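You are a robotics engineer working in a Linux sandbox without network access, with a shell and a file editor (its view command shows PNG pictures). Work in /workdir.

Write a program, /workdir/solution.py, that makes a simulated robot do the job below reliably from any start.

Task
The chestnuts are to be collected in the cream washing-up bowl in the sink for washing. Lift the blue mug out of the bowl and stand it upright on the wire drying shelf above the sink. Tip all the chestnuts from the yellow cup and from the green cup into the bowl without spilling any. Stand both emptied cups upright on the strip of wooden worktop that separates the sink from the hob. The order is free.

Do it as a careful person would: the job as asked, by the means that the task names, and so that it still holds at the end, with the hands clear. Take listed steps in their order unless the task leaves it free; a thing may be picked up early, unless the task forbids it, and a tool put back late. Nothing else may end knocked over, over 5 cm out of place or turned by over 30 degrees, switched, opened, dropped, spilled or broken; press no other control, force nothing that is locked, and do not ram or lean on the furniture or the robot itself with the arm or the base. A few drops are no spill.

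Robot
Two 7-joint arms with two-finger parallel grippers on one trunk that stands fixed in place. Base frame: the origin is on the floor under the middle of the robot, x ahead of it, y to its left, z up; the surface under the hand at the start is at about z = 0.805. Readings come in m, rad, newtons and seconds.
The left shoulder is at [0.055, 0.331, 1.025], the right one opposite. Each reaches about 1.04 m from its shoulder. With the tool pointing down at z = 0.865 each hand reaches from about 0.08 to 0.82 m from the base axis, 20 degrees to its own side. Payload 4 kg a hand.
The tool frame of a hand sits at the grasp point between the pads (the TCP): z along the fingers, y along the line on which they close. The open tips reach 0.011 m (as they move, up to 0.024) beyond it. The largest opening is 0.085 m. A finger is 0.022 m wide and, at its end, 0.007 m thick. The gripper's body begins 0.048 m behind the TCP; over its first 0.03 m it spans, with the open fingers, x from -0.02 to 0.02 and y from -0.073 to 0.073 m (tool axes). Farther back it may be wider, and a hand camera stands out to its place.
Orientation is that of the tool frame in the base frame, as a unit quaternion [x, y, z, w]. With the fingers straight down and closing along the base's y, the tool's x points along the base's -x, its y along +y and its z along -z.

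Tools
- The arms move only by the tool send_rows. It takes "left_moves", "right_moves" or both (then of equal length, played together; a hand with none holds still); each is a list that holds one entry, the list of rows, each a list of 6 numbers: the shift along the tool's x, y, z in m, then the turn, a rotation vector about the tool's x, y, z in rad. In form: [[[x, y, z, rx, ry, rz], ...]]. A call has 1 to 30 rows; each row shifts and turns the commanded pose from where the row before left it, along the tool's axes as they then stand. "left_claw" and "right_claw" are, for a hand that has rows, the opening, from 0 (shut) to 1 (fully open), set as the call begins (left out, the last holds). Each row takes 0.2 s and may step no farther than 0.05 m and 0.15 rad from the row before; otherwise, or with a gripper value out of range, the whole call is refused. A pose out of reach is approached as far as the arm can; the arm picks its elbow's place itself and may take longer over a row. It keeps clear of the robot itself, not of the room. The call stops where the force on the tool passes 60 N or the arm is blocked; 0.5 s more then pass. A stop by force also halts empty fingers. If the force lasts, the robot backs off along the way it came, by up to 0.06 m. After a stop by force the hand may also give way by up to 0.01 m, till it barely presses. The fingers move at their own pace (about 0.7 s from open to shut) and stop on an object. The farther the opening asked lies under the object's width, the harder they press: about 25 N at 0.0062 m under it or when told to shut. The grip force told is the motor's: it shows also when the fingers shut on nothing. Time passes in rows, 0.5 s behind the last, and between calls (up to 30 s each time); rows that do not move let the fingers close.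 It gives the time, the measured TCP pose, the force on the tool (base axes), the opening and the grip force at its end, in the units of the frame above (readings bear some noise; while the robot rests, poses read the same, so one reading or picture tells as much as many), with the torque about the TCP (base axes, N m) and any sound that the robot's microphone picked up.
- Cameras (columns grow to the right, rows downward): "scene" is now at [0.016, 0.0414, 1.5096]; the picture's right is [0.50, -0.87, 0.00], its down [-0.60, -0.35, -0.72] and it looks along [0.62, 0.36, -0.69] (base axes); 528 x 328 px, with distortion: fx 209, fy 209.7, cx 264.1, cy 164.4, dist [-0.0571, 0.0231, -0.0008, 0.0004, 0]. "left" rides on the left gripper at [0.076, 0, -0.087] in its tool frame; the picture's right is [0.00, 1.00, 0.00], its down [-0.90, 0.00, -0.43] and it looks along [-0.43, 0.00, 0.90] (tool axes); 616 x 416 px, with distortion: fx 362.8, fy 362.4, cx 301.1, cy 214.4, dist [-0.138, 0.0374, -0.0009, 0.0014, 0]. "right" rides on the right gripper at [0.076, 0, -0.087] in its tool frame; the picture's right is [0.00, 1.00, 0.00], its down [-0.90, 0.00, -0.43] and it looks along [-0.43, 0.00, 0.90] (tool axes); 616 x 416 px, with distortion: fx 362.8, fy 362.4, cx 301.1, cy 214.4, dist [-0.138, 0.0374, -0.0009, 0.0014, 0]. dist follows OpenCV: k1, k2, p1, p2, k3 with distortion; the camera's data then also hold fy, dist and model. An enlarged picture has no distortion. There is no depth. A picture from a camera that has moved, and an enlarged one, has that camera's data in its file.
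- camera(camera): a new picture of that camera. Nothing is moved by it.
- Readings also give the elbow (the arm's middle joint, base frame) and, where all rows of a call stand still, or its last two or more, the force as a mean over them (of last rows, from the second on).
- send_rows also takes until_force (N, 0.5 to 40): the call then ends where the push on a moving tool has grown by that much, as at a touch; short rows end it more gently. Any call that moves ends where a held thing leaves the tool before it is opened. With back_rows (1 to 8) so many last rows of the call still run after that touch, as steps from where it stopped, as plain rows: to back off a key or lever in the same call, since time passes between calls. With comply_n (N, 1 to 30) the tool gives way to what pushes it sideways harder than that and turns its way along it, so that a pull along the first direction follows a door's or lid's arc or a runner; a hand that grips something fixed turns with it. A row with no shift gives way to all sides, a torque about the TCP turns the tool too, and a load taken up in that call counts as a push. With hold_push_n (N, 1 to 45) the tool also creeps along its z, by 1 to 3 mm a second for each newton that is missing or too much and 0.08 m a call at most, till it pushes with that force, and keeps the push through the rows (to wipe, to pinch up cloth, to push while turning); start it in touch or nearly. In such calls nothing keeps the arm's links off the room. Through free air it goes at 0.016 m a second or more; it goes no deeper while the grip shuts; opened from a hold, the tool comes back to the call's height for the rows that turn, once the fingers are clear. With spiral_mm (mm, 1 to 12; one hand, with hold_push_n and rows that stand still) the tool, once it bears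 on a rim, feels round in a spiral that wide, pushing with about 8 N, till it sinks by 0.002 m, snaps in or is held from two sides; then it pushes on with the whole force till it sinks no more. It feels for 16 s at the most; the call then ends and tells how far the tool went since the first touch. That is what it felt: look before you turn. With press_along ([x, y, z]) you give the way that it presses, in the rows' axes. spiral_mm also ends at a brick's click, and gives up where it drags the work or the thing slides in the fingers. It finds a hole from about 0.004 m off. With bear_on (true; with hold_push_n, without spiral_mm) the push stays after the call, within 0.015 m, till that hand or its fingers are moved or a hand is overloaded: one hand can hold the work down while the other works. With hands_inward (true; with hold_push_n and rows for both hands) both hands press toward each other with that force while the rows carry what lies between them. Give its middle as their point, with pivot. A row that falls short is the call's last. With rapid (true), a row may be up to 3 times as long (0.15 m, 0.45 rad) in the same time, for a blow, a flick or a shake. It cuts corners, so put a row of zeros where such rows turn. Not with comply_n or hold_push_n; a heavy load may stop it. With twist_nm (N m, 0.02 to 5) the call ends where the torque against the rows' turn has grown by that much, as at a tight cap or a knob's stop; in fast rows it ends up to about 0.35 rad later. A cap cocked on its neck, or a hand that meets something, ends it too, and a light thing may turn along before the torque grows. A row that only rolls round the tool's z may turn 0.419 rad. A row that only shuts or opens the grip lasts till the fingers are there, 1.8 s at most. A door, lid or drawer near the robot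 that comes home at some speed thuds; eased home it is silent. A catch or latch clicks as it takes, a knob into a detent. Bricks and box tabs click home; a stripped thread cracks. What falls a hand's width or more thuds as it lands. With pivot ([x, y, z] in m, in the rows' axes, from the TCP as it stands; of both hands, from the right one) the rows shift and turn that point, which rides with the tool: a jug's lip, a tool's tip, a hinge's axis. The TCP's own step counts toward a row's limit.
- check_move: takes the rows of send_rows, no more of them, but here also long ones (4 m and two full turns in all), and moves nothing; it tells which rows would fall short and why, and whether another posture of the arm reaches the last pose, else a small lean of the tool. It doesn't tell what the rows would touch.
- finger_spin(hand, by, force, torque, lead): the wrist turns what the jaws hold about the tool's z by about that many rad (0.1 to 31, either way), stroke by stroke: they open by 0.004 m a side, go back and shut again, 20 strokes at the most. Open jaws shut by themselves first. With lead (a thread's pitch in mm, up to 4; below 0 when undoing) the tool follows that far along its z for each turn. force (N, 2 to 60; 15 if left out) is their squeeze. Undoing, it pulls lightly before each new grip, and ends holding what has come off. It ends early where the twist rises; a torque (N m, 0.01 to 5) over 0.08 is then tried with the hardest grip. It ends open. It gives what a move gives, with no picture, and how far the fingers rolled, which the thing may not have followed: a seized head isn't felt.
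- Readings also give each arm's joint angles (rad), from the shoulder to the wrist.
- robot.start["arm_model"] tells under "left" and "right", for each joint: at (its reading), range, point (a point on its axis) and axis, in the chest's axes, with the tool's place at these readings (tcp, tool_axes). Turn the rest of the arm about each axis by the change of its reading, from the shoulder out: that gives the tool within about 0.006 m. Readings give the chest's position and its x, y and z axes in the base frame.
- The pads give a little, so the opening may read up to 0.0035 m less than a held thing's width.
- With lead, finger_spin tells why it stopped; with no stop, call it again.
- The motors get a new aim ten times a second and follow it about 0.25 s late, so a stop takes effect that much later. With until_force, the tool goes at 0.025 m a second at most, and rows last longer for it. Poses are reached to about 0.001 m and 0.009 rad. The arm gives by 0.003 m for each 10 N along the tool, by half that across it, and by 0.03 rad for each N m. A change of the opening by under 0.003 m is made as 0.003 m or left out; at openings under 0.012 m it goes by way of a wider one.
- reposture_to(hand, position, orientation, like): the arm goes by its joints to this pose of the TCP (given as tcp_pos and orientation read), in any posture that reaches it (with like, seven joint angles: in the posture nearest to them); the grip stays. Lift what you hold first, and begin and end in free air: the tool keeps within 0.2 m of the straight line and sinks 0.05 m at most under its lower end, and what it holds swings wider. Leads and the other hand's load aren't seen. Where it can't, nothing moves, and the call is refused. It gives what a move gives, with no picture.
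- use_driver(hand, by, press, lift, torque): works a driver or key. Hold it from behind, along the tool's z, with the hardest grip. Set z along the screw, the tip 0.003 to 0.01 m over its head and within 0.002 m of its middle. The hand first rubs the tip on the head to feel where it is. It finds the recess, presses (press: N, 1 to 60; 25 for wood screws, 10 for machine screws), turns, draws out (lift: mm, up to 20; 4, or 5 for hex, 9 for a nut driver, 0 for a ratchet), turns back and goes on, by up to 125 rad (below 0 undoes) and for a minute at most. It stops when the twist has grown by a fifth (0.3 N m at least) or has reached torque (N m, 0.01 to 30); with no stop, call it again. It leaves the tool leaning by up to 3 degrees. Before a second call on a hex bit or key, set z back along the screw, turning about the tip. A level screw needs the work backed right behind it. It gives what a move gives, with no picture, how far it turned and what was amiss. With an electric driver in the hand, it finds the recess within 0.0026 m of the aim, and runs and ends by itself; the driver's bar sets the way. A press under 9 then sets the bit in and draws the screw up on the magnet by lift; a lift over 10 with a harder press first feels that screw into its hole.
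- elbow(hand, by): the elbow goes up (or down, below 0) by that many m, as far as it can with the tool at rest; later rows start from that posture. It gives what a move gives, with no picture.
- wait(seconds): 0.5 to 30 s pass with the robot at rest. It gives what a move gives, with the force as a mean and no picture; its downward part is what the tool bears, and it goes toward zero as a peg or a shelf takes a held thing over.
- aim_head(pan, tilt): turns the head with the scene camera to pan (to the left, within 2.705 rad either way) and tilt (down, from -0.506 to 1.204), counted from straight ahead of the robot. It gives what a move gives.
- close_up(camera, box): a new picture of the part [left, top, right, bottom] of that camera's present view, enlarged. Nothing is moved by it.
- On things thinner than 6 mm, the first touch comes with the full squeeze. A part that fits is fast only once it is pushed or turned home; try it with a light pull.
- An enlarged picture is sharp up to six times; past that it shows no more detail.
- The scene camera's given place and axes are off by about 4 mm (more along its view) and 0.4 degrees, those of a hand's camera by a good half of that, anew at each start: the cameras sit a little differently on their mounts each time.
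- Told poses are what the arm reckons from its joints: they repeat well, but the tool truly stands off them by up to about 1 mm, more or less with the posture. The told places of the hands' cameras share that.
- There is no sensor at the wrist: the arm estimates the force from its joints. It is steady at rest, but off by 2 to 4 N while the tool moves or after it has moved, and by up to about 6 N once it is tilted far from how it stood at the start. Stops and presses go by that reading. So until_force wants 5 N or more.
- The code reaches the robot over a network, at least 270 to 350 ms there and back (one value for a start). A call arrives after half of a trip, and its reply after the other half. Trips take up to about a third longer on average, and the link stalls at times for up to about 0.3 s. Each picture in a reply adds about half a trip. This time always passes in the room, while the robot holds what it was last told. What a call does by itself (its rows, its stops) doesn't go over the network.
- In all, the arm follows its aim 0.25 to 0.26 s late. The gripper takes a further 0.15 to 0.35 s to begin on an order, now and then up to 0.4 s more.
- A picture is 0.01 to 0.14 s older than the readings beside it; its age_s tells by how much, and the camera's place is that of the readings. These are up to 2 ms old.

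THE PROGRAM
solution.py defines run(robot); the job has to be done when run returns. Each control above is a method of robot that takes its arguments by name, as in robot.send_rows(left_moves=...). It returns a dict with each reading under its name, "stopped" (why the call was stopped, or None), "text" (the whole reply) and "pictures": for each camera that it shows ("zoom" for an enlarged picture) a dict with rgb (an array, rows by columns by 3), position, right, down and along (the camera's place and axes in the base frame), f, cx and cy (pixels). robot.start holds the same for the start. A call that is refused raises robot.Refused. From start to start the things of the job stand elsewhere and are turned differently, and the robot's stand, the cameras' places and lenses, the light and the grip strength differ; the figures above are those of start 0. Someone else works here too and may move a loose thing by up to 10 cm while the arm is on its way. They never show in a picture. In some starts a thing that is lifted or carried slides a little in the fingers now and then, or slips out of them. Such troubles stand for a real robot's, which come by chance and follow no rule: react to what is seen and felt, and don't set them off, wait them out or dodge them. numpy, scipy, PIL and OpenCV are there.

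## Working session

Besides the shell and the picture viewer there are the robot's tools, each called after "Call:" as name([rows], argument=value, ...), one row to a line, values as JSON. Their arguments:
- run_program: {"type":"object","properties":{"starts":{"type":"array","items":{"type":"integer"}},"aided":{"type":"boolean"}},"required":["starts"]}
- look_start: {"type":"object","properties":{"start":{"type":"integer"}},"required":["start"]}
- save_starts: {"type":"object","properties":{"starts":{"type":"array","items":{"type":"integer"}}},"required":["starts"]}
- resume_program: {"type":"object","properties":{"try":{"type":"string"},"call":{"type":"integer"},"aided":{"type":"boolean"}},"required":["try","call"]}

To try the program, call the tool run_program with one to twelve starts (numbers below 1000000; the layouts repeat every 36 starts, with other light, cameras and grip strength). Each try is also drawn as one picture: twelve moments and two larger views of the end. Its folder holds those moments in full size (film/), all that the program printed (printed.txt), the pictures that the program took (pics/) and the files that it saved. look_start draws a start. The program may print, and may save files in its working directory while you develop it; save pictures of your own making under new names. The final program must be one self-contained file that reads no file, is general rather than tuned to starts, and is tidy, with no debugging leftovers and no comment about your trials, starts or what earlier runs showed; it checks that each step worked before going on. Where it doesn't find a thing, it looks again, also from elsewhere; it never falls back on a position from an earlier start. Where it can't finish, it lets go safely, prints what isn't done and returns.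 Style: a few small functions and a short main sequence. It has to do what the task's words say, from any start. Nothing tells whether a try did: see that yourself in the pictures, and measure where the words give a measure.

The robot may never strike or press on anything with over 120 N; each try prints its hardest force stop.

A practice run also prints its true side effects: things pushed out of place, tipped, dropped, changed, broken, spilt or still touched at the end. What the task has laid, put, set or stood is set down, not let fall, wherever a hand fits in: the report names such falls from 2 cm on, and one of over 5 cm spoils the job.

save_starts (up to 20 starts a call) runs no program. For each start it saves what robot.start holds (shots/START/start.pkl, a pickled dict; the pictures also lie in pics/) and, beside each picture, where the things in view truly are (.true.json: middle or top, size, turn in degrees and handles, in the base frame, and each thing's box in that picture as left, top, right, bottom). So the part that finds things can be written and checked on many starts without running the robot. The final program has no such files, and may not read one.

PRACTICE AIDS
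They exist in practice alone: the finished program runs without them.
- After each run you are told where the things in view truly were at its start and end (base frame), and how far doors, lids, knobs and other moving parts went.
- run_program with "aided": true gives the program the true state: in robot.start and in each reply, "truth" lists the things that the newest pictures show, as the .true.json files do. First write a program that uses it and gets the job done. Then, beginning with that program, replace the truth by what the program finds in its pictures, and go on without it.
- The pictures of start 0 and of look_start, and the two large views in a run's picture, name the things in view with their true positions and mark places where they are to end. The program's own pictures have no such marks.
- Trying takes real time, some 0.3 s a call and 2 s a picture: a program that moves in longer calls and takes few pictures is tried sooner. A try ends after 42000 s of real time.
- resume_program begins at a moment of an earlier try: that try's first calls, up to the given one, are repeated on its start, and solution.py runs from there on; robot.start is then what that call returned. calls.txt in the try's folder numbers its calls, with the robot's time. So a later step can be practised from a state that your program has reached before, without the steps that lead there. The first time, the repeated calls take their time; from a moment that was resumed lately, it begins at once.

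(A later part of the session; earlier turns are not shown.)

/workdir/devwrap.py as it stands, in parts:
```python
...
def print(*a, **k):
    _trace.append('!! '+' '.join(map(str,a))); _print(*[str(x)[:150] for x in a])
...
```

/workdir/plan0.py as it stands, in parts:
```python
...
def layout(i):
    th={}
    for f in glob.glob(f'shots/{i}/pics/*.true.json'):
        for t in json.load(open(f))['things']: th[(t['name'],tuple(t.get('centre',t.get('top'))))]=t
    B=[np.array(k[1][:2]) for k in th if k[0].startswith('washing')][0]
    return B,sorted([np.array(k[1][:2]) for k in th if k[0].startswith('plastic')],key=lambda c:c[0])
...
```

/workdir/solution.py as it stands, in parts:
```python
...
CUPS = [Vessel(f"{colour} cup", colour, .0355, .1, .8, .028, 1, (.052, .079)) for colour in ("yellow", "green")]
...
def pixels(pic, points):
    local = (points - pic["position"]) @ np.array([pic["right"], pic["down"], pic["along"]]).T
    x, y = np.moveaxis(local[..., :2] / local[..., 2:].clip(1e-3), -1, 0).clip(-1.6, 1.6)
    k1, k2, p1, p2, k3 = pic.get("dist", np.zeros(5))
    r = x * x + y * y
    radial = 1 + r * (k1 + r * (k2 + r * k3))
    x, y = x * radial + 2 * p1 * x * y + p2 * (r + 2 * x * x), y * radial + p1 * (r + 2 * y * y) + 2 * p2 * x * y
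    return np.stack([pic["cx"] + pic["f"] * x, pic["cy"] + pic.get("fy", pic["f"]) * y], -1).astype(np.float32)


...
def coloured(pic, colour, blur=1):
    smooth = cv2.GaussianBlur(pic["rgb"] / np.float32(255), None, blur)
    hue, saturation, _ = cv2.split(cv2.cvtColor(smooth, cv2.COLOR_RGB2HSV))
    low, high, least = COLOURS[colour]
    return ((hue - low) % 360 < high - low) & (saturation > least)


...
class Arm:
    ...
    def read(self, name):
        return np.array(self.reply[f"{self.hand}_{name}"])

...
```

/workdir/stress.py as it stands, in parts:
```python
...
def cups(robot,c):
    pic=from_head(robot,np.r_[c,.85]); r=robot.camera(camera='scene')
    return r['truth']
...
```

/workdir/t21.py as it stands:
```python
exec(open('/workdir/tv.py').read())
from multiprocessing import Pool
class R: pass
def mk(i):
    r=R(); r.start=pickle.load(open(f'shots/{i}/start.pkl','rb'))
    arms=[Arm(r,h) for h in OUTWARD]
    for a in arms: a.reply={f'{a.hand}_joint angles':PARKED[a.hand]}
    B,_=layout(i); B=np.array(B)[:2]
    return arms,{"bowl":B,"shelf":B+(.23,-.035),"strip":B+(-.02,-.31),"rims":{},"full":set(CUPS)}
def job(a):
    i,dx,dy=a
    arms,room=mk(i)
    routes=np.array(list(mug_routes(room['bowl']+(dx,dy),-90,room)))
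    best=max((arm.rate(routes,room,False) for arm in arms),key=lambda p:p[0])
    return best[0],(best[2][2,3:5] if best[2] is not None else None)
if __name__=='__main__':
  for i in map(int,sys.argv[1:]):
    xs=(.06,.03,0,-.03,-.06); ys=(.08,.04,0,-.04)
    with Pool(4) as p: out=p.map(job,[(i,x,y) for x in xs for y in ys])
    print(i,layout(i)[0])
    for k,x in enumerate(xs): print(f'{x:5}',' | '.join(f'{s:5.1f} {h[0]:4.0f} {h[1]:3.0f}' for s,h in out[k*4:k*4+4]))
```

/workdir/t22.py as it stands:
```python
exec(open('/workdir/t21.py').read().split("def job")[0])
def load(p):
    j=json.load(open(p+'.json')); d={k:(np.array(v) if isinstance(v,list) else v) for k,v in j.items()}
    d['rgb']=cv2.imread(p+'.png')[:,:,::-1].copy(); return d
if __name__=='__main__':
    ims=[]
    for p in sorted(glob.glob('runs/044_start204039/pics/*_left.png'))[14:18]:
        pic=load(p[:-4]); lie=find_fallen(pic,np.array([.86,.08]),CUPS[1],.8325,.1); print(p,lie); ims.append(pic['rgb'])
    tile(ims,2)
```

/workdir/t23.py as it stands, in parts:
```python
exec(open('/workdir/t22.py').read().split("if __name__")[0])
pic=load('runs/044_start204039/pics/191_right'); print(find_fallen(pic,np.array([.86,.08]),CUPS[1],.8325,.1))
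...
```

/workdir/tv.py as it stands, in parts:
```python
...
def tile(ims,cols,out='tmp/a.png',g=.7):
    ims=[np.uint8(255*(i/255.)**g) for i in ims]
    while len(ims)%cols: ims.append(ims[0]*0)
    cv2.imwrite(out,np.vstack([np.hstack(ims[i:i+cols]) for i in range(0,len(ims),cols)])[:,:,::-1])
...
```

Call:
run_program(starts=[224219,225228,226237,227246,228255,229264,230273,231282,232291,233300,234309,235318])

```text
start 224219: the program ran to its end; ended at 304 s after 135 calls; force stops 0; side effects: none; picture: runs/052_start224219/film.png
truly, at the start (base frame, m): enamel mug middle [0.52, 0.225, 0.879], turned -90.0 degrees; plastic cup middle [0.495, -0.02, 0.85], turned 125.0 degrees; washing up bowl middle [0.52, 0.24, 0.903], turned -90.0 degrees; worktop next to the sink top [0.5, -0.07, 0.8], turned -90.0 degrees; plastic cup middle [0.674, -0.083, 0.85], turned 125.0 degrees; dish cloth middle [0.373, 0.226, 0.931], its own corners [[0.368, 0.324, 0.883], [0.365, 0.135, 0.874], [0.382, 0.129, 0.909], [0.377, 0.315, 0.9]], 15% lying open; sink rail drying shelf middle [0.735, 0.205, 1.036], turned to -0.0 degrees (shut 0.0, open 88.0)
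truly, at the end (base frame, m): enamel mug middle [0.738, 0.245, 1.078], turned -37.0 degrees; drying shelf top [0.75, 0.205, 1.038], turned -90.0 degrees; plastic cup middle [0.425, -0.078, 0.85], turned 139.0 degrees; washing up bowl middle [0.52, 0.24, 0.903], turned -90.0 degrees; plastic cup middle [0.604, -0.08, 0.85], turned 139.0 degrees; pan rail third hook middle [0.858, -0.571, 1.287], slid to 0.0 (shut -0.04, open 0.04)
truly, parts that move: sink rail drying shelf turns from 0 (shut) to 88 (open) degrees: -0 at the start, -0 to -0 on the way, -0 at the end; brass tap spout turns from -15 (shut) to 45 (open) degrees: 3 at the start, 3 to 3 on the way, 3 at the end; brass tap cold handle turns from 0 (shut) to 120 (open) degrees: 0 at the start, 0 to 0 on the way, 0 at the end; brass tap hot handle turns from 0 (shut) to 120 (open) degrees: 0 at the start, 0 to 0 on the way, 0 at the end; sink rail drying rack slides from -30 (shut) to 0 (open) mm: 0 at the start, 0 to 0 on the way, -0 at the end; sink rail caddy slides from -90 (shut) to 40 (open) mm: -0 at the start, -0 to -0 on the way, -0 at the end; sink rail grater hook slides from -10 (shut) to 10 (open) mm: 0 at the start, 0 to 0 on the way, 0 at the end; pan rail first hook slides from -40 (shut) to 40 (open) mm: 0 at the start, 0 to 0 on the way, 0 at the end

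start 225228: the program ran to its end; ended at 304 s after 135 calls; force stops 0; side effects: none; picture: runs/052_start225228/film.png
truly, at the start (base frame, m): enamel mug middle [0.57, 0.175, 0.879], turned -90.0 degrees; drying shelf top [0.8, 0.155, 1.038], turned -90.0 degrees; plastic cup middle [0.363, -0.149, 0.85], turned -56.0 degrees; washing up bowl middle [0.57, 0.19, 0.903], turned -90.0 degrees; worktop next to the sink top [0.55, -0.12, 0.8], turned -90.0 degrees; plastic cup middle [0.592, -0.067, 0.85], turned -30.0 degrees; dish cloth middle [0.423, 0.176, 0.931], its own corners [[0.418, 0.274, 0.883], [0.415, 0.085, 0.874], [0.432, 0.079, 0.909], [0.427, 0.265, 0.9]], 15% lying open
truly, at the end (base frame, m): enamel mug middle [0.784, 0.207, 1.078], turned -37.0 degrees; drying shelf top [0.8, 0.155, 1.038], turned -90.0 degrees; plastic cup middle [0.424, -0.118, 0.85], turned -75.0 degrees; washing up bowl middle [0.57, 0.19, 0.903], turned -90.0 degrees; worktop next to the sink top [0.55, -0.12, 0.8], turned -90.0 degrees; plastic cup middle [0.607, -0.124, 0.85], turned -54.0 degrees
truly, parts that move: brass tap spout turns from -15 (shut) to 45 (open) degrees: 3 at the start, 3 to 3 on the way, 3 at the end; brass tap hot handle turns from 0 (shut) to 120 (open) degrees: 0 at the start, 0 to 0 on the way, 0 at the end; brass tap cold handle turns from 0 (shut) to 120 (open) degrees: 0 at the start, 0 to 0 on the way, 0 at the end; sink rail drying shelf turns from 0 (shut) to 88 (open) degrees: -0 at the start, -0 to -0 on the way, -0 at the end; sink rail drying rack slides from -30 (shut) to 0 (open) mm: 0 at the start, 0 to 0 on the way, -0 at the end; sink rail caddy slides from -90 (shut) to 40 (open) mm: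 -0 at the start, -0 to -0 on the way, -0 at the end; sink rail grater hook slides from -10 (shut) to 10 (open) mm: 0 at the start, 0 to 0 on the way, 0 at the end; pan rail first hook slides from -40 (shut) to 40 (open) mm: 0 at the start, 0 to 0 on the way, 0 at the end

start 226237: the program ran to its end; ended at 287 s after 135 calls; force stops 0; side effects: none; picture: runs/052_start226237/film.png
truly, at the start (base frame, m): enamel mug middle [0.57, 0.475, 0.879], turned -90.0 degrees; drying shelf top [0.8, 0.455, 1.038], turned -90.0 degrees; plastic cup middle [0.473, 0.223, 0.85], turned 149.0 degrees; washing up bowl middle [0.57, 0.49, 0.903], turned -90.0 degrees; worktop next to the sink top [0.55, 0.18, 0.8], turned -90.0 degrees; plastic cup middle [0.732, 0.177, 0.85], turned -103.0 degrees; dish cloth middle [0.423, 0.476, 0.931], its own corners [[0.418, 0.574, 0.883], [0.415, 0.385, 0.874], [0.432, 0.379, 0.909], [0.427, 0.565, 0.9]], 15% lying open
truly, at the end (base frame, m): enamel mug middle [0.787, 0.399, 1.078], turned -9.0 degrees; plastic cup middle [0.441, 0.182, 0.85], turned 143.0 degrees; washing up bowl middle [0.57, 0.49, 0.903], turned -90.0 degrees; worktop next to the sink top [0.55, 0.18, 0.8], turned -90.0 degrees; plastic cup middle [0.684, 0.177, 0.85], turned -107.0 degrees; brass tap spout middle [0.434, 0.98, 1.133], turned to 3.0 degrees (shut -15.0, open 45.0); lid middle [0.478, -0.799, 1.024], turned -105.0 degrees; shutter crank middle [0.717, -0.811, 1.554], turned to -0.0 degrees (shut 0.0, open 2880.0); whisk middle [0.634, -0.63, 0.937], turned -90.0 degrees; nook window middle [0.2, -0.875, 1.559], turned to 0.0 degrees (shut 0.0, open 70.0)
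truly, parts that move: brass tap spout turns from -15 (shut) to 45 (open) degrees: 3 at the start, 3 to 3 on the way, 3 at the end; sink rail drying shelf turns from 0 (shut) to 88 (open) degrees: -0 at the start, -0 to -0 on the way, -0 at the end; sink rail drying rack slides from -30 (shut) to 0 (open) mm: 0 at the start, 0 to 0 on the way, -0 at the end; sink rail grater hook slides from -10 (shut) to 10 (open) mm: 0 at the start, 0 to 0 on the way, 0 at the end; sink rail caddy slides from -90 (shut) to 40 (open) mm: -0 at the start, -0 to -0 on the way, -0 at the end; pan rail first hook slides from -40 (shut) to 40 (open) mm: 0 at the start, 0 to 0 on the way, 0 at the end; pan rail second hook slides from -40 (shut) to 40 (open) mm: -0 at the start, -0 to -0 on the way, -0 at the end; shutter crank turns from 0 (shut) to 2880 (open) degrees: -0 at the start, -0 to -0 on the way, -0 at the end

start 227246: the program ran to its end; ended at 300 s after 135 calls; force stops 0; side effects: none; picture: runs/052_start227246/film.png
truly, at the start (base frame, m): enamel mug middle [0.67, 0.175, 0.879], turned -90.0 degrees; drying shelf top [0.9, 0.155, 1.038], turned -90.0 degrees; plastic cup middle [0.628, -0.099, 0.85], turned 120.0 degrees; washing up bowl middle [0.67, 0.19, 0.903], turned -90.0 degrees; plastic cup middle [0.756, -0.151, 0.85], turned 74.0 degrees; dish cloth middle [0.523, 0.176, 0.931], its own corners [[0.518, 0.274, 0.883], [0.515, 0.085, 0.874], [0.532, 0.079, 0.909], [0.527, 0.265, 0.9]], 15% lying open
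truly, at the end (base frame, m): enamel mug middle [0.881, 0.209, 1.078], turned -48.0 degrees; drying shelf top [0.9, 0.155, 1.038], turned -90.0 degrees; plastic cup middle [0.608, -0.126, 0.85], turned 129.0 degrees; washing up bowl middle [0.67, 0.19, 0.903], turned -90.0 degrees; plastic cup middle [0.788, -0.126, 0.85], turned 59.0 degrees
truly, parts that move: brass tap spout turns from -15 (shut) to 45 (open) degrees: 3 at the start, 3 to 3 on the way, 3 at the end; brass tap cold handle turns from 0 (shut) to 120 (open) degrees: 0 at the start, 0 to 0 on the way, 0 at the end; brass tap hot handle turns from 0 (shut) to 120 (open) degrees: 0 at the start, 0 to 0 on the way, 0 at the end; sink rail drying shelf turns from 0 (shut) to 88 (open) degrees: -0 at the start, -0 to -0 on the way, -0 at the end; sink rail drying rack slides from -30 (shut) to 0 (open) mm: 0 at the start, 0 to 0 on the way, -0 at the end; sink rail grater hook slides from -10 (shut) to 10 (open) mm: 0 at the start, 0 to 0 on the way, 0 at the end; sink rail caddy slides from -90 (shut) to 40 (open) mm: -0 at the start, -0 to -0 on the way, -0 at the end; pan rail first hook slides from -40 (shut) to 40 (open) mm: 0 at the start, 0 to 0 on the way, 0 at the end

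start 228255: the program ran to its end; ended at 306 s after 135 calls; force stops 0; side effects: none; picture: runs/052_start228255/film.png
truly, at the start (base frame, m): enamel mug middle [0.47, 0.175, 0.879], turned -90.0 degrees; drying shelf top [0.7, 0.155, 1.038], turned -90.0 degrees; plastic cup middle [0.324, -0.095, 0.85], turned -62.0 degrees; washing up bowl middle [0.47, 0.19, 0.903], turned -90.0 degrees; worktop next to the sink top [0.45, -0.12, 0.8], turned -90.0 degrees; plastic cup middle [0.502, -0.09, 0.85], turned 146.0 degrees; dish cloth middle [0.323, 0.176, 0.931], its own corners [[0.318, 0.274, 0.883], [0.315, 0.085, 0.874], [0.332, 0.079, 0.909], [0.327, 0.265, 0.9]], 15% lying open; sink rail drying shelf middle [0.685, 0.155, 1.036], turned to -0.0 degrees (shut 0.0, open 88.0); box grater middle [0.8, -0.067, 1.161], turned -90.0 degrees
truly, at the end (base frame, m): enamel mug middle [0.664, 0.206, 1.078], turned -129.0 degrees; drying shelf top [0.7, 0.155, 1.038], turned -90.0 degrees; plastic cup middle [0.313, -0.113, 0.85], turned -62.0 degrees; washing up bowl middle [0.47, 0.19, 0.903], turned -90.0 degrees; worktop next to the sink top [0.45, -0.12, 0.8], turned -90.0 degrees; plastic cup middle [0.494, -0.114, 0.85], turned 145.0 degrees; pan rail third hook middle [0.808, -0.621, 1.287], slid to 0.0 (shut -0.04, open 0.04)
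truly, parts that move: sink rail drying shelf turns from 0 (shut) to 88 (open) degrees: -0 at the start, -0 to -0 on the way, -0 at the end; pan rail third hook slides from -40 (shut) to 40 (open) mm: 0 at the start, 0 to 0 on the way, 0 at the end; pan rail second hook slides from -40 (shut) to 40 (open) mm: -0 at the start, -0 to -0 on the way, -0 at the end; brass tap spout turns from -15 (shut) to 45 (open) degrees: 3 at the start, 3 to 3 on the way, 3 at the end; brass tap hot handle turns from 0 (shut) to 120 (open) degrees: 0 at the start, 0 to 0 on the way, 0 at the end; brass tap cold handle turns from 0 (shut) to 120 (open) degrees: 0 at the start, 0 to 0 on the way, 0 at the end; sink rail drying rack slides from -30 (shut) to 0 (open) mm: 0 at the start, 0 to 0 on the way, -0 at the end; sink rail caddy slides from -90 (shut) to 40 (open) mm: -0 at the start, -0 to -0 on the way, -0 at the end

start 229264: the program ran to its end; ended at 296 s after 135 calls; force stops 0; side effects: none; picture: runs/052_start229264/film.png
truly, at the start (base frame, m): enamel mug middle [0.67, 0.075, 0.879], turned -90.0 degrees; drying shelf top [0.9, 0.055, 1.038], turned -90.0 degrees; plastic cup middle [0.489, -0.241, 0.85], turned 150.0 degrees; washing up bowl middle [0.67, 0.09, 0.903], turned -90.0 degrees; worktop next to the sink top [0.65, -0.22, 0.8], turned -90.0 degrees; plastic cup middle [0.762, -0.219, 0.85], turned -71.0 degrees; dish cloth middle [0.522, 0.076, 0.931], its own corners [[0.518, 0.175, 0.883], [0.515, -0.015, 0.874], [0.532, -0.021, 0.909], [0.527, 0.165, 0.9]], 15% lying open
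truly, at the end (base frame, m): enamel mug middle [0.884, 0.103, 1.078], turned -33.0 degrees; drying shelf top [0.9, 0.055, 1.038], turned -90.0 degrees; plastic cup middle [0.524, -0.224, 0.85], turned 129.0 degrees; washing up bowl middle [0.67, 0.09, 0.903], turned -90.0 degrees; worktop next to the sink top [0.65, -0.22, 0.8], turned -90.0 degrees; plastic cup middle [0.734, -0.226, 0.85], turned -70.0 degrees
truly, parts that move: brass tap spout turns from -15 (shut) to 45 (open) degrees: 3 at the start, 3 to 3 on the way, 3 at the end; brass tap hot handle turns from 0 (shut) to 120 (open) degrees: 0 at the start, 0 to 0 on the way, 0 at the end; brass tap cold handle turns from 0 (shut) to 120 (open) degrees: 0 at the start, 0 to 0 on the way, 0 at the end; kettle lid turns from 0 (shut) to 82 (open) degrees: -0 at the start, -0 to -0 on the way, -0 at the end; sink rail drying shelf turns from 0 (shut) to 88 (open) degrees: -0 at the start, -0 to -0 on the way, -0 at the end; sink rail drying rack slides from -30 (shut) to 0 (open) mm: 0 at the start, 0 to 0 on the way, -0 at the end; sink rail grater hook slides from -10 (shut) to 10 (open) mm: 0 at the start, 0 to 0 on the way, 0 at the end; sink rail caddy slides from -90 (shut) to 40 (open) mm: -0 at the start, -0 to -0 on the way, -0 at the end

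start 230273: the program ran to its end; ended at 305 s after 135 calls; force stops 0; side effects: none; picture: runs/052_start230273/film.png
truly, at the start (base frame, m): enamel mug middle [0.47, 0.375, 0.879], turned -90.0 degrees; drying shelf top [0.7, 0.355, 1.038], turned -90.0 degrees; plastic cup middle [0.41, 0.114, 0.85], turned 165.0 degrees; washing up bowl middle [0.47, 0.39, 0.903], turned -90.0 degrees; worktop next to the sink top [0.45, 0.08, 0.8], turned -90.0 degrees; plastic cup middle [0.631, 0.097, 0.85], turned -110.0 degrees; dish cloth middle [0.323, 0.376, 0.931], its own corners [[0.318, 0.474, 0.883], [0.315, 0.285, 0.874], [0.332, 0.279, 0.909], [0.327, 0.465, 0.9]], 15% lying open; sink rail drying shelf middle [0.685, 0.355, 1.036], turned to -0.0 degrees (shut 0.0, open 88.0); box grater middle [0.8, 0.133, 1.161], turned -90.0 degrees
truly, at the end (base frame, m): enamel mug middle [0.693, 0.365, 1.078], turned 8.0 degrees; plastic cup middle [0.35, 0.082, 0.85], turned -163.0 degrees; washing up bowl middle [0.47, 0.39, 0.903], turned -90.0 degrees; worktop next to the sink top [0.45, 0.08, 0.8], turned -90.0 degrees; plastic cup middle [0.531, 0.083, 0.85], turned -93.0 degrees; pan rail fourth hook middle [0.807, -0.635, 1.29], slid to -0.0 (shut -0.04, open 0.04); whisk middle [0.534, -0.73, 0.937], turned -90.0 degrees; shutter crank middle [0.617, -0.911, 1.554], turned to -0.0 degrees (shut 0.0, open 2880.0); wooden spatula middle [0.561, -0.749, 0.961], turned -90.0 degrees; lid middle [0.378, -0.899, 1.024], turned -105.0 degrees; serving spoon middle [0.642, -0.747, 0.967], turned -90.0 degrees; bowl scraper middle [0.588, -0.746, 0.957], turned -90.0 degrees; nylon spatula middle [0.615, -0.753, 0.973], turned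 -90.0 degrees
truly, parts that move: sink rail drying shelf turns from 0 (shut) to 88 (open) degrees: -0 at the start, -0 to -0 on the way, -0 at the end; brass tap spout turns from -15 (shut) to 45 (open) degrees: 3 at the start, 3 to 3 on the way, 3 at the end; brass tap hot handle turns from 0 (shut) to 120 (open) degrees: 0 at the start, 0 to 0 on the way, 0 at the end; brass tap cold handle turns from 0 (shut) to 120 (open) degrees: 0 at the start, 0 to 0 on the way, 0 at the end; sink rail drying rack slides from -30 (shut) to 0 (open) mm: 0 at the start, 0 to 0 on the way, -0 at the end; sink rail caddy slides from -90 (shut) to 40 (open) mm: -0 at the start, -0 to -0 on the way, -0 at the end; sink rail grater hook slides from -10 (shut) to 10 (open) mm: 0 at the start, 0 to 0 on the way, 0 at the end; pan rail first hook slides from -40 (shut) to 40 (open) mm: 0 at the start, 0 to 0 on the way, 0 at the end

start 231282: the program ran to its end; ended at 308 s after 135 calls; force stops 0; side effects: none; picture: runs/052_start231282/film.png
truly, at the start (base frame, m): enamel mug middle [0.57, 0.175, 0.879], turned -90.0 degrees; plastic cup middle [0.479, -0.132, 0.85], turned -159.0 degrees; washing up bowl middle [0.57, 0.19, 0.903], turned -90.0 degrees; worktop next to the sink top [0.55, -0.12, 0.8], turned -90.0 degrees; plastic cup middle [0.642, -0.114, 0.85], turned 99.0 degrees; dish cloth middle [0.423, 0.176, 0.931], its own corners [[0.418, 0.274, 0.883], [0.415, 0.085, 0.874], [0.432, 0.079, 0.909], [0.427, 0.265, 0.9]], 15% lying open
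truly, at the end (base frame, m): enamel mug middle [0.781, 0.205, 1.078], turned -39.0 degrees; drying shelf top [0.8, 0.155, 1.038], turned -90.0 degrees; plastic cup middle [0.488, -0.132, 0.85], turned -160.0 degrees; washing up bowl middle [0.57, 0.19, 0.903], turned -90.0 degrees; plastic cup middle [0.697, -0.131, 0.85], turned 69.0 degrees
truly, parts that move: brass tap spout turns from -15 (shut) to 45 (open) degrees: 3 at the start, 3 to 3 on the way, 3 at the end; brass tap cold handle turns from 0 (shut) to 120 (open) degrees: 0 at the start, 0 to 0 on the way, 0 at the end; brass tap hot handle turns from 0 (shut) to 120 (open) degrees: 0 at the start, 0 to 0 on the way, 0 at the end; sink rail drying shelf turns from 0 (shut) to 88 (open) degrees: -0 at the start, -0 to -0 on the way, -0 at the end; sink rail drying rack slides from -30 (shut) to 0 (open) mm: 0 at the start, 0 to 0 on the way, -0 at the end; sink rail caddy slides from -90 (shut) to 40 (open) mm: -0 at the start, -0 to -0 on the way, -0 at the end; sink rail grater hook slides from -10 (shut) to 10 (open) mm: 0 at the start, 0 to 0 on the way, 0 at the end; pan rail first hook slides from -40 (shut) to 40 (open) mm: 0 at the start, 0 to 0 on the way, 0 at the end

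start 232291: the program ran to its end; ended at 652 s after 264 calls; force stops 0; side effects: none; picture: runs/052_start232291/film.png
truly, at the start (base frame, m): enamel mug middle [0.47, 0.375, 0.879], turned -90.0 degrees; drying shelf top [0.7, 0.355, 1.038], turned -90.0 degrees; plastic cup middle [0.387, 0.114, 0.85], turned 121.0 degrees; washing up bowl middle [0.47, 0.39, 0.903], turned -90.0 degrees; worktop next to the sink top [0.45, 0.08, 0.8], turned -90.0 degrees; plastic cup middle [0.633, 0.115, 0.85], turned -17.0 degrees; dish cloth middle [0.323, 0.376, 0.931], its own corners [[0.318, 0.474, 0.883], [0.315, 0.285, 0.874], [0.332, 0.279, 0.909], [0.327, 0.465, 0.9]], 15% lying open; sink rail drying shelf middle [0.685, 0.355, 1.036], turned to -0.0 degrees (shut 0.0, open 88.0); pan rail first hook middle [0.809, -0.018, 1.279], slid to 0.0 (shut -0.04, open 0.04)
truly, at the end (base frame, m): enamel mug middle [0.695, 0.354, 1.078], turned 4.0 degrees; plastic cup middle [0.374, 0.071, 0.85], turned 147.0 degrees; washing up bowl middle [0.47, 0.39, 0.903], turned -90.0 degrees; worktop next to the sink top [0.45, 0.08, 0.8], turned -90.0 degrees; plastic cup middle [0.52, 0.073, 0.85], turned -124.0 degrees; pan rail fourth hook middle [0.807, -0.635, 1.29], slid to -0.0 (shut -0.04, open 0.04); pan rail third hook middle [0.808, -0.421, 1.287], slid to 0.0 (shut -0.04, open 0.04); whisk middle [0.534, -0.73, 0.937], turned -90.0 degrees; shutter crank middle [0.617, -0.911, 1.554], turned to -0.0 degrees (shut 0.0, open 2880.0); wooden spatula middle [0.561, -0.749, 0.961], turned -90.0 degrees; serving spoon middle [0.642, -0.747, 0.967], turned -90.0 degrees; lid middle [0.378, -0.899, 1.024], turned -105.0 degrees; bowl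 scraper middle [0.588, -0.746, 0.957], turned -90.0 degrees; nylon spatula middle [0.615, -0.753, 0.973], turned -90.0 degrees
truly, parts that move: sink rail drying shelf turns from 0 (shut) to 88 (open) degrees: -0 at the start, -0 to -0 on the way, -0 at the end; pan rail first hook slides from -40 (shut) to 40 (open) mm: 0 at the start, 0 to 0 on the way, 0 at the end; brass tap spout turns from -15 (shut) to 45 (open) degrees: 3 at the start, 3 to 3 on the way, 3 at the end; brass tap cold handle turns from 0 (shut) to 120 (open) degrees: 0 at the start, 0 to 0 on the way, 0 at the end; pan rail third hook slides from -40 (shut) to 40 (open) mm: 0 at the start, 0 to 0 on the way, 0 at the end; brass tap hot handle turns from 0 (shut) to 120 (open) degrees: 0 at the start, 0 to 0 on the way, 0 at the end; sink rail drying rack slides from -30 (shut) to 0 (open) mm: 0 at the start, 0 to 0 on the way, 0 at the end; sink rail caddy slides from -90 (shut) to 40 (open) mm: -0 at the start, -0 to -0 on the way, -0 at the end
green cup: stopped in row 8 (right hand): the held thing left the tool; the commanded pose is now the measured one

start 233300: the program ran to its end; ended at 310 s after 135 calls; force stops 0; side effects: none; picture: runs/052_start233300/film.png
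truly, at the start (base frame, m): enamel mug middle [0.52, 0.525, 0.879], turned -90.0 degrees; drying shelf top [0.75, 0.505, 1.038], turned -90.0 degrees; plastic cup middle [0.455, 0.275, 0.85], turned 110.0 degrees; washing up bowl middle [0.52, 0.54, 0.903], turned -90.0 degrees; worktop next to the sink top [0.5, 0.23, 0.8], turned -90.0 degrees; plastic cup middle [0.68, 0.265, 0.85], turned 7.0 degrees; dish cloth middle [0.373, 0.526, 0.931], its own corners [[0.368, 0.624, 0.883], [0.365, 0.435, 0.874], [0.382, 0.429, 0.909], [0.377, 0.615, 0.9]], 15% lying open
truly, at the end (base frame, m): enamel mug middle [0.734, 0.455, 1.078], turned -10.0 degrees; plastic cup middle [0.366, 0.229, 0.85], turned 139.0 degrees; washing up bowl middle [0.52, 0.54, 0.903], turned -90.0 degrees; worktop next to the sink top [0.5, 0.23, 0.8], turned -90.0 degrees; plastic cup middle [0.517, 0.231, 0.85], turned 29.0 degrees; nook window handle middle [0.537, -0.758, 1.439], turned to 0.0 degrees (shut 0.0, open 90.0); lid middle [0.428, -0.749, 1.024], turned -105.0 degrees; shutter crank middle [0.667, -0.761, 1.554], turned to -0.0 degrees (shut 0.0, open 2880.0); whisk middle [0.584, -0.58, 0.937], turned -90.0 degrees; wooden spatula middle [0.611, -0.599, 0.961], turned -90.0 degrees; salt grinder head middle [0.525, -0.635, 0.914], turned to -0.0 degrees (shut 0.0, open 360.0); pepper grinder head middle [0.475, -0.678, 0.914], turned to -0.0 degrees (shut 0.0, open 360.0); nook window middle [0.15, -0.825, 1.559], turned to 0.0 degrees (shut 0.0, open 70.0); bowl scraper middle [0.638, -0.596, 0.957], turned -90.0 degrees; serving spoon middle [0.692, -0.597, 0.967], turned -90.0 degrees; nylon spatula middle [0.665, -0.603, 0.973], turned -90.0 degrees
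truly, parts that move: brass tap spout turns from -15 (shut) to 45 (open) degrees: 3 at the start, 3 to 3 on the way, 3 at the end; sink rail drying shelf turns from 0 (shut) to 88 (open) degrees: -0 at the start, -0 to -0 on the way, -0 at the end; sink rail grater hook slides from -10 (shut) to 10 (open) mm: 0 at the start, 0 to 0 on the way, 0 at the end; sink rail drying rack slides from -30 (shut) to 0 (open) mm: 0 at the start, 0 to 0 on the way, -0 at the end; sink rail caddy slides from -90 (shut) to 40 (open) mm: -0 at the start, -0 to -0 on the way, -0 at the end; pan rail first hook slides from -40 (shut) to 40 (open) mm: 0 at the start, 0 to 0 on the way, 0 at the end; pan rail second hook slides from -40 (shut) to 40 (open) mm: -0 at the start, -0 to -0 on the way, -0 at the end; nook window handle turns from 0 (shut) to 90 (open) degrees: 0 at the start, 0 to 0 on the way, 0 at the end

start 234309: the program ran to its end; ended at 294 s after 135 calls; force stops 0; side effects: none; picture: runs/052_start234309/film.png
truly, at the start (base frame, m): enamel mug middle [0.67, 0.175, 0.879], turned -90.0 degrees; drying shelf top [0.9, 0.155, 1.038], turned -90.0 degrees; plastic cup middle [0.506, -0.11, 0.85], turned 35.0 degrees; washing up bowl middle [0.67, 0.19, 0.903], turned -90.0 degrees; worktop next to the sink top [0.65, -0.12, 0.8], turned -90.0 degrees; plastic cup middle [0.745, -0.071, 0.85], turned -70.0 degrees; dish cloth middle [0.523, 0.176, 0.931], its own corners [[0.518, 0.274, 0.883], [0.515, 0.085, 0.874], [0.532, 0.079, 0.909], [0.527, 0.265, 0.9]], 15% lying open
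truly, at the end (base frame, m): enamel mug middle [0.889, 0.208, 1.078], turned -45.0 degrees; drying shelf top [0.9, 0.155, 1.038], turned -90.0 degrees; plastic cup middle [0.521, -0.114, 0.85], turned 37.0 degrees; washing up bowl middle [0.67, 0.19, 0.903], turned -90.0 degrees; worktop next to the sink top [0.65, -0.12, 0.8], turned -90.0 degrees; plastic cup middle [0.731, -0.117, 0.85], turned -85.0 degrees
truly, parts that move: brass tap spout turns from -15 (shut) to 45 (open) degrees: 3 at the start, 3 to 3 on the way, 3 at the end; brass tap hot handle turns from 0 (shut) to 120 (open) degrees: 0 at the start, 0 to 0 on the way, 0 at the end; brass tap cold handle turns from 0 (shut) to 120 (open) degrees: 0 at the start, 0 to 0 on the way, 0 at the end; sink rail drying shelf turns from 0 (shut) to 88 (open) degrees: -0 at the start, -0 to -0 on the way, -0 at the end; sink rail drying rack slides from -30 (shut) to 0 (open) mm: 0 at the start, 0 to 0 on the way, -0 at the end; sink rail caddy slides from -90 (shut) to 40 (open) mm: -0 at the start, -0 to -0 on the way, -0 at the end; sink rail grater hook slides from -10 (shut) to 10 (open) mm: 0 at the start, 0 to 0 on the way, 0 at the end; pan rail first hook slides from -40 (shut) to 40 (open) mm: 0 at the start, 0 to 0 on the way, 0 at the end

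start 235318: the program ran to its end; ended at 296 s after 135 calls; force stops 0; side effects: none; picture: runs/052_start235318/film.png
truly, at the start (base frame, m): enamel mug middle [0.57, 0.475, 0.879], turned -90.0 degrees; drying shelf top [0.8, 0.455, 1.038], turned -90.0 degrees; plastic cup middle [0.358, 0.16, 0.85], turned -42.0 degrees; washing up bowl middle [0.57, 0.49, 0.903], turned -90.0 degrees; worktop next to the sink top [0.55, 0.18, 0.8], turned -90.0 degrees; plastic cup middle [0.574, 0.23, 0.85], turned 99.0 degrees; dish cloth middle [0.423, 0.476, 0.931], its own corners [[0.418, 0.574, 0.883], [0.415, 0.385, 0.874], [0.432, 0.379, 0.909], [0.427, 0.565, 0.9]], 15% lying open
truly, at the end (base frame, m): enamel mug middle [0.789, 0.399, 1.078], turned -7.0 degrees; plastic cup middle [0.42, 0.181, 0.85], turned -56.0 degrees; washing up bowl middle [0.57, 0.49, 0.903], turned -90.0 degrees; worktop next to the sink top [0.55, 0.18, 0.8], turned -90.0 degrees; plastic cup middle [0.599, 0.181, 0.85], turned 92.0 degrees; brass tap spout middle [0.434, 0.98, 1.133], turned to 3.0 degrees (shut -15.0, open 45.0); lid middle [0.478, -0.799, 1.024], turned -105.0 degrees; shutter crank middle [0.717, -0.811, 1.554], turned to -0.0 degrees (shut 0.0, open 2880.0); whisk middle [0.634, -0.63, 0.937], turned -90.0 degrees; nook window middle [0.2, -0.875, 1.559], turned to 0.0 degrees (shut 0.0, open 70.0)
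truly, parts that move: brass tap spout turns from -15 (shut) to 45 (open) degrees: 3 at the start, 3 to 3 on the way, 3 at the end; sink rail drying shelf turns from 0 (shut) to 88 (open) degrees: -0 at the start, -0 to -0 on the way, -0 at the end; sink rail drying rack slides from -30 (shut) to 0 (open) mm: 0 at the start, 0 to 0 on the way, -0 at the end; sink rail caddy slides from -90 (shut) to 40 (open) mm: -0 at the start, -0 to -0 on the way, -0 at the end; sink rail grater hook slides from -10 (shut) to 10 (open) mm: 0 at the start, 0 to 0 on the way, 0 at the end; pan rail first hook slides from -40 (shut) to 40 (open) mm: 0 at the start, 0 to 0 on the way, 0 at the end; pan rail second hook slides from -40 (shut) to 40 (open) mm: -0 at the start, -0 to -0 on the way, -0 at the end; shutter crank turns from 0 (shut) to 2880 (open) degrees: -0 at the start, -0 to -0 on the way, -0 at the end
```

```bash
cd /workdir && md5sum solution.py runs/052_start235318/solution.py && cat > t28.py <<'EOF'
exec(open('/workdir/t22.py').read().split("if __name__")[0])
ends=[];cups=[]
for d in sorted(glob.glob('runs/052_start*')):
    i=int(d.split('start')[1]); B=np.array(layout(i)[0])
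    pic=load(sorted(glob.glob(d+'/pics/*_zoom.png'))[-1][:-4])
    im=top(pic,B+(.02,-.12),.3,.87,.0015)[30:360].copy(); cv2.putText(im,str(i),(4,18),0,.6,(255,0,0),2); ends.append(im)
    # the hand pictures taken above the bowl with a cup in the fingers
    for p in sorted(glob.glob(d+'/pics/*_left.png')+glob.glob(d+'/pics/*_right.png')):
        h=load(p[:-4]); share=max(coloured(h,c.lining)[150:400,200:420].mean() for c in CUPS)
        if share>.35 and h['position'][2]>1.1:
            im=cv2.resize(h['rgb'][60:416,110:500],(195,178)); cv2.putText(im,str(i),(4,16),0,.5,(255,0,0),2); cups.append(im)
print(len(cups)); tile(ends,4,'tmp/ends.png'); tile(cups,8,'tmp/cups.png',.55)
EOF
python t28.py
```

```text
2a80fc86e46b6b312b8377e4fc1abc05  solution.py
2a80fc86e46b6b312b8377e4fc1abc05  runs/052_start235318/solution.py
24
```

View /workdir/tmp/ends.png

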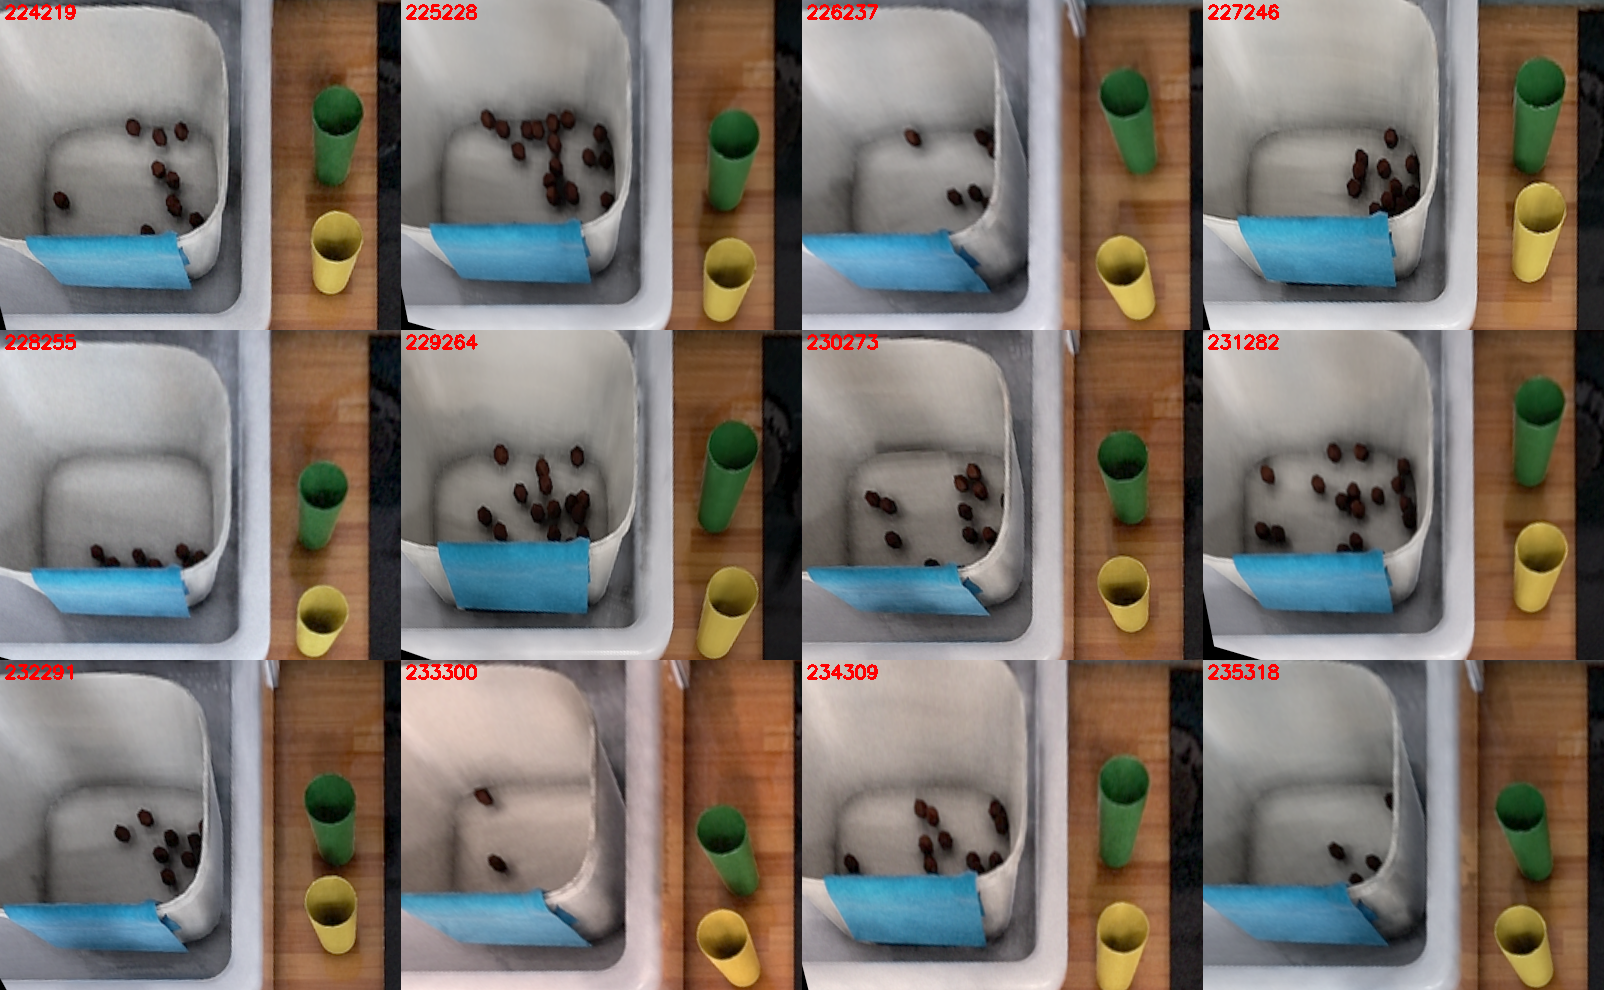

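View /workdir/tmp/cups.png

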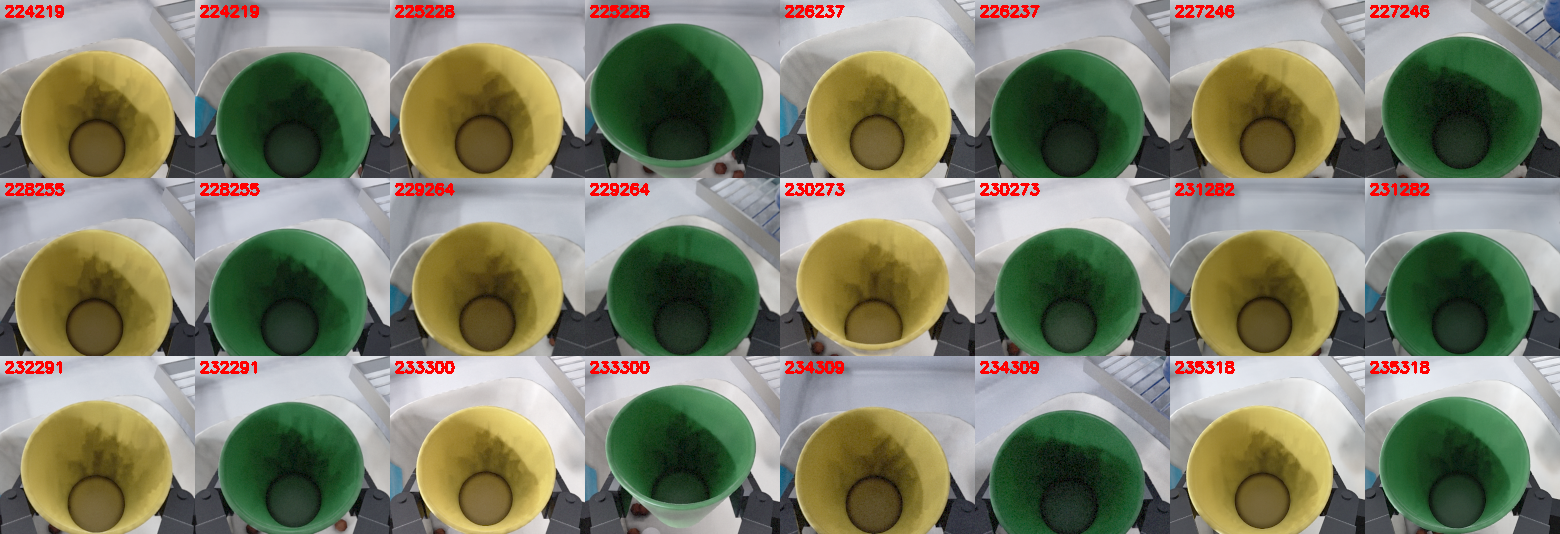

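View /workdir/runs/052_start232291/film.png

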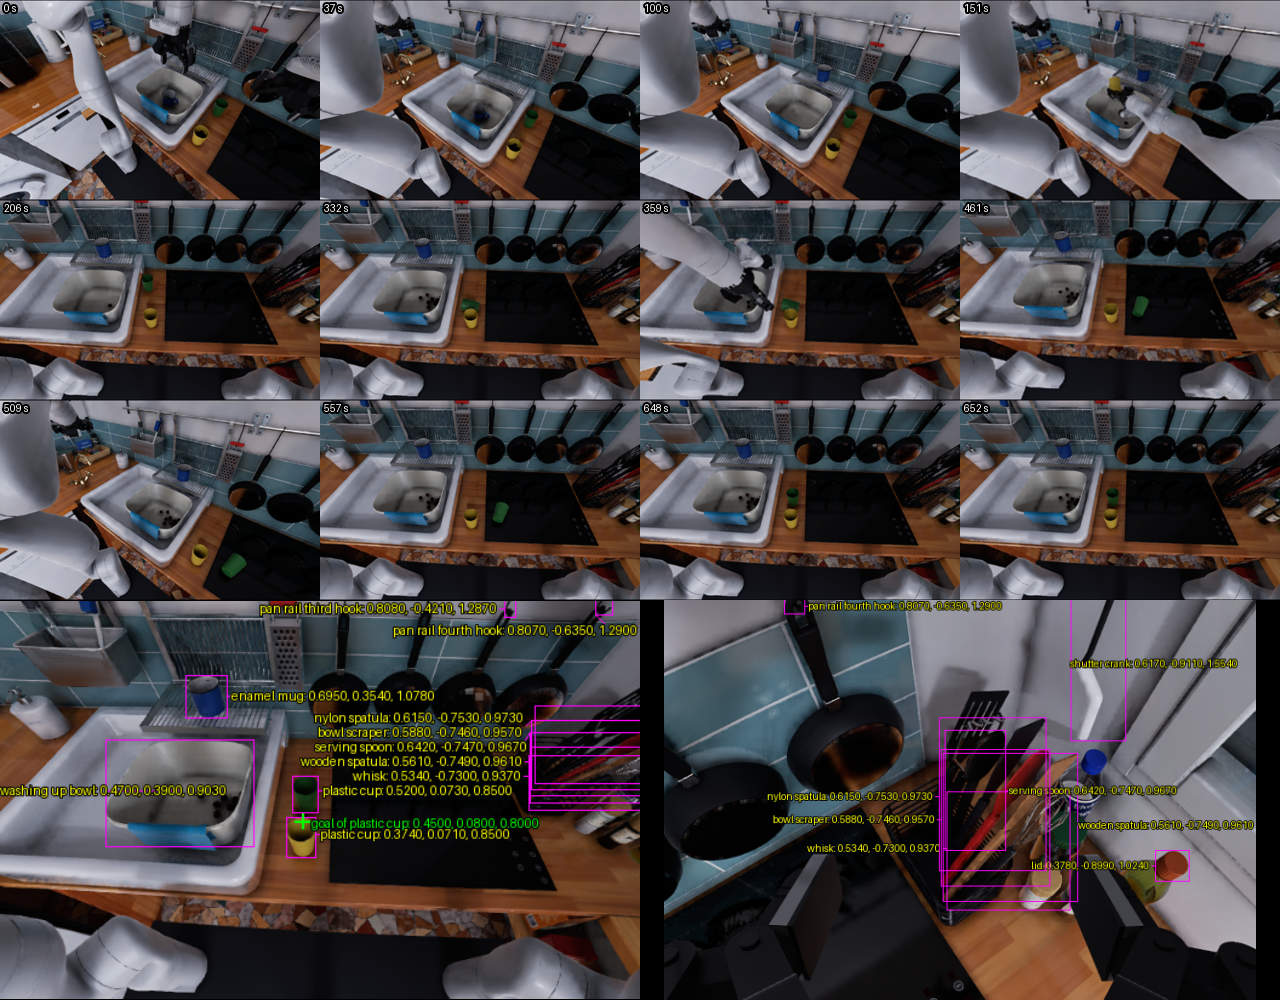

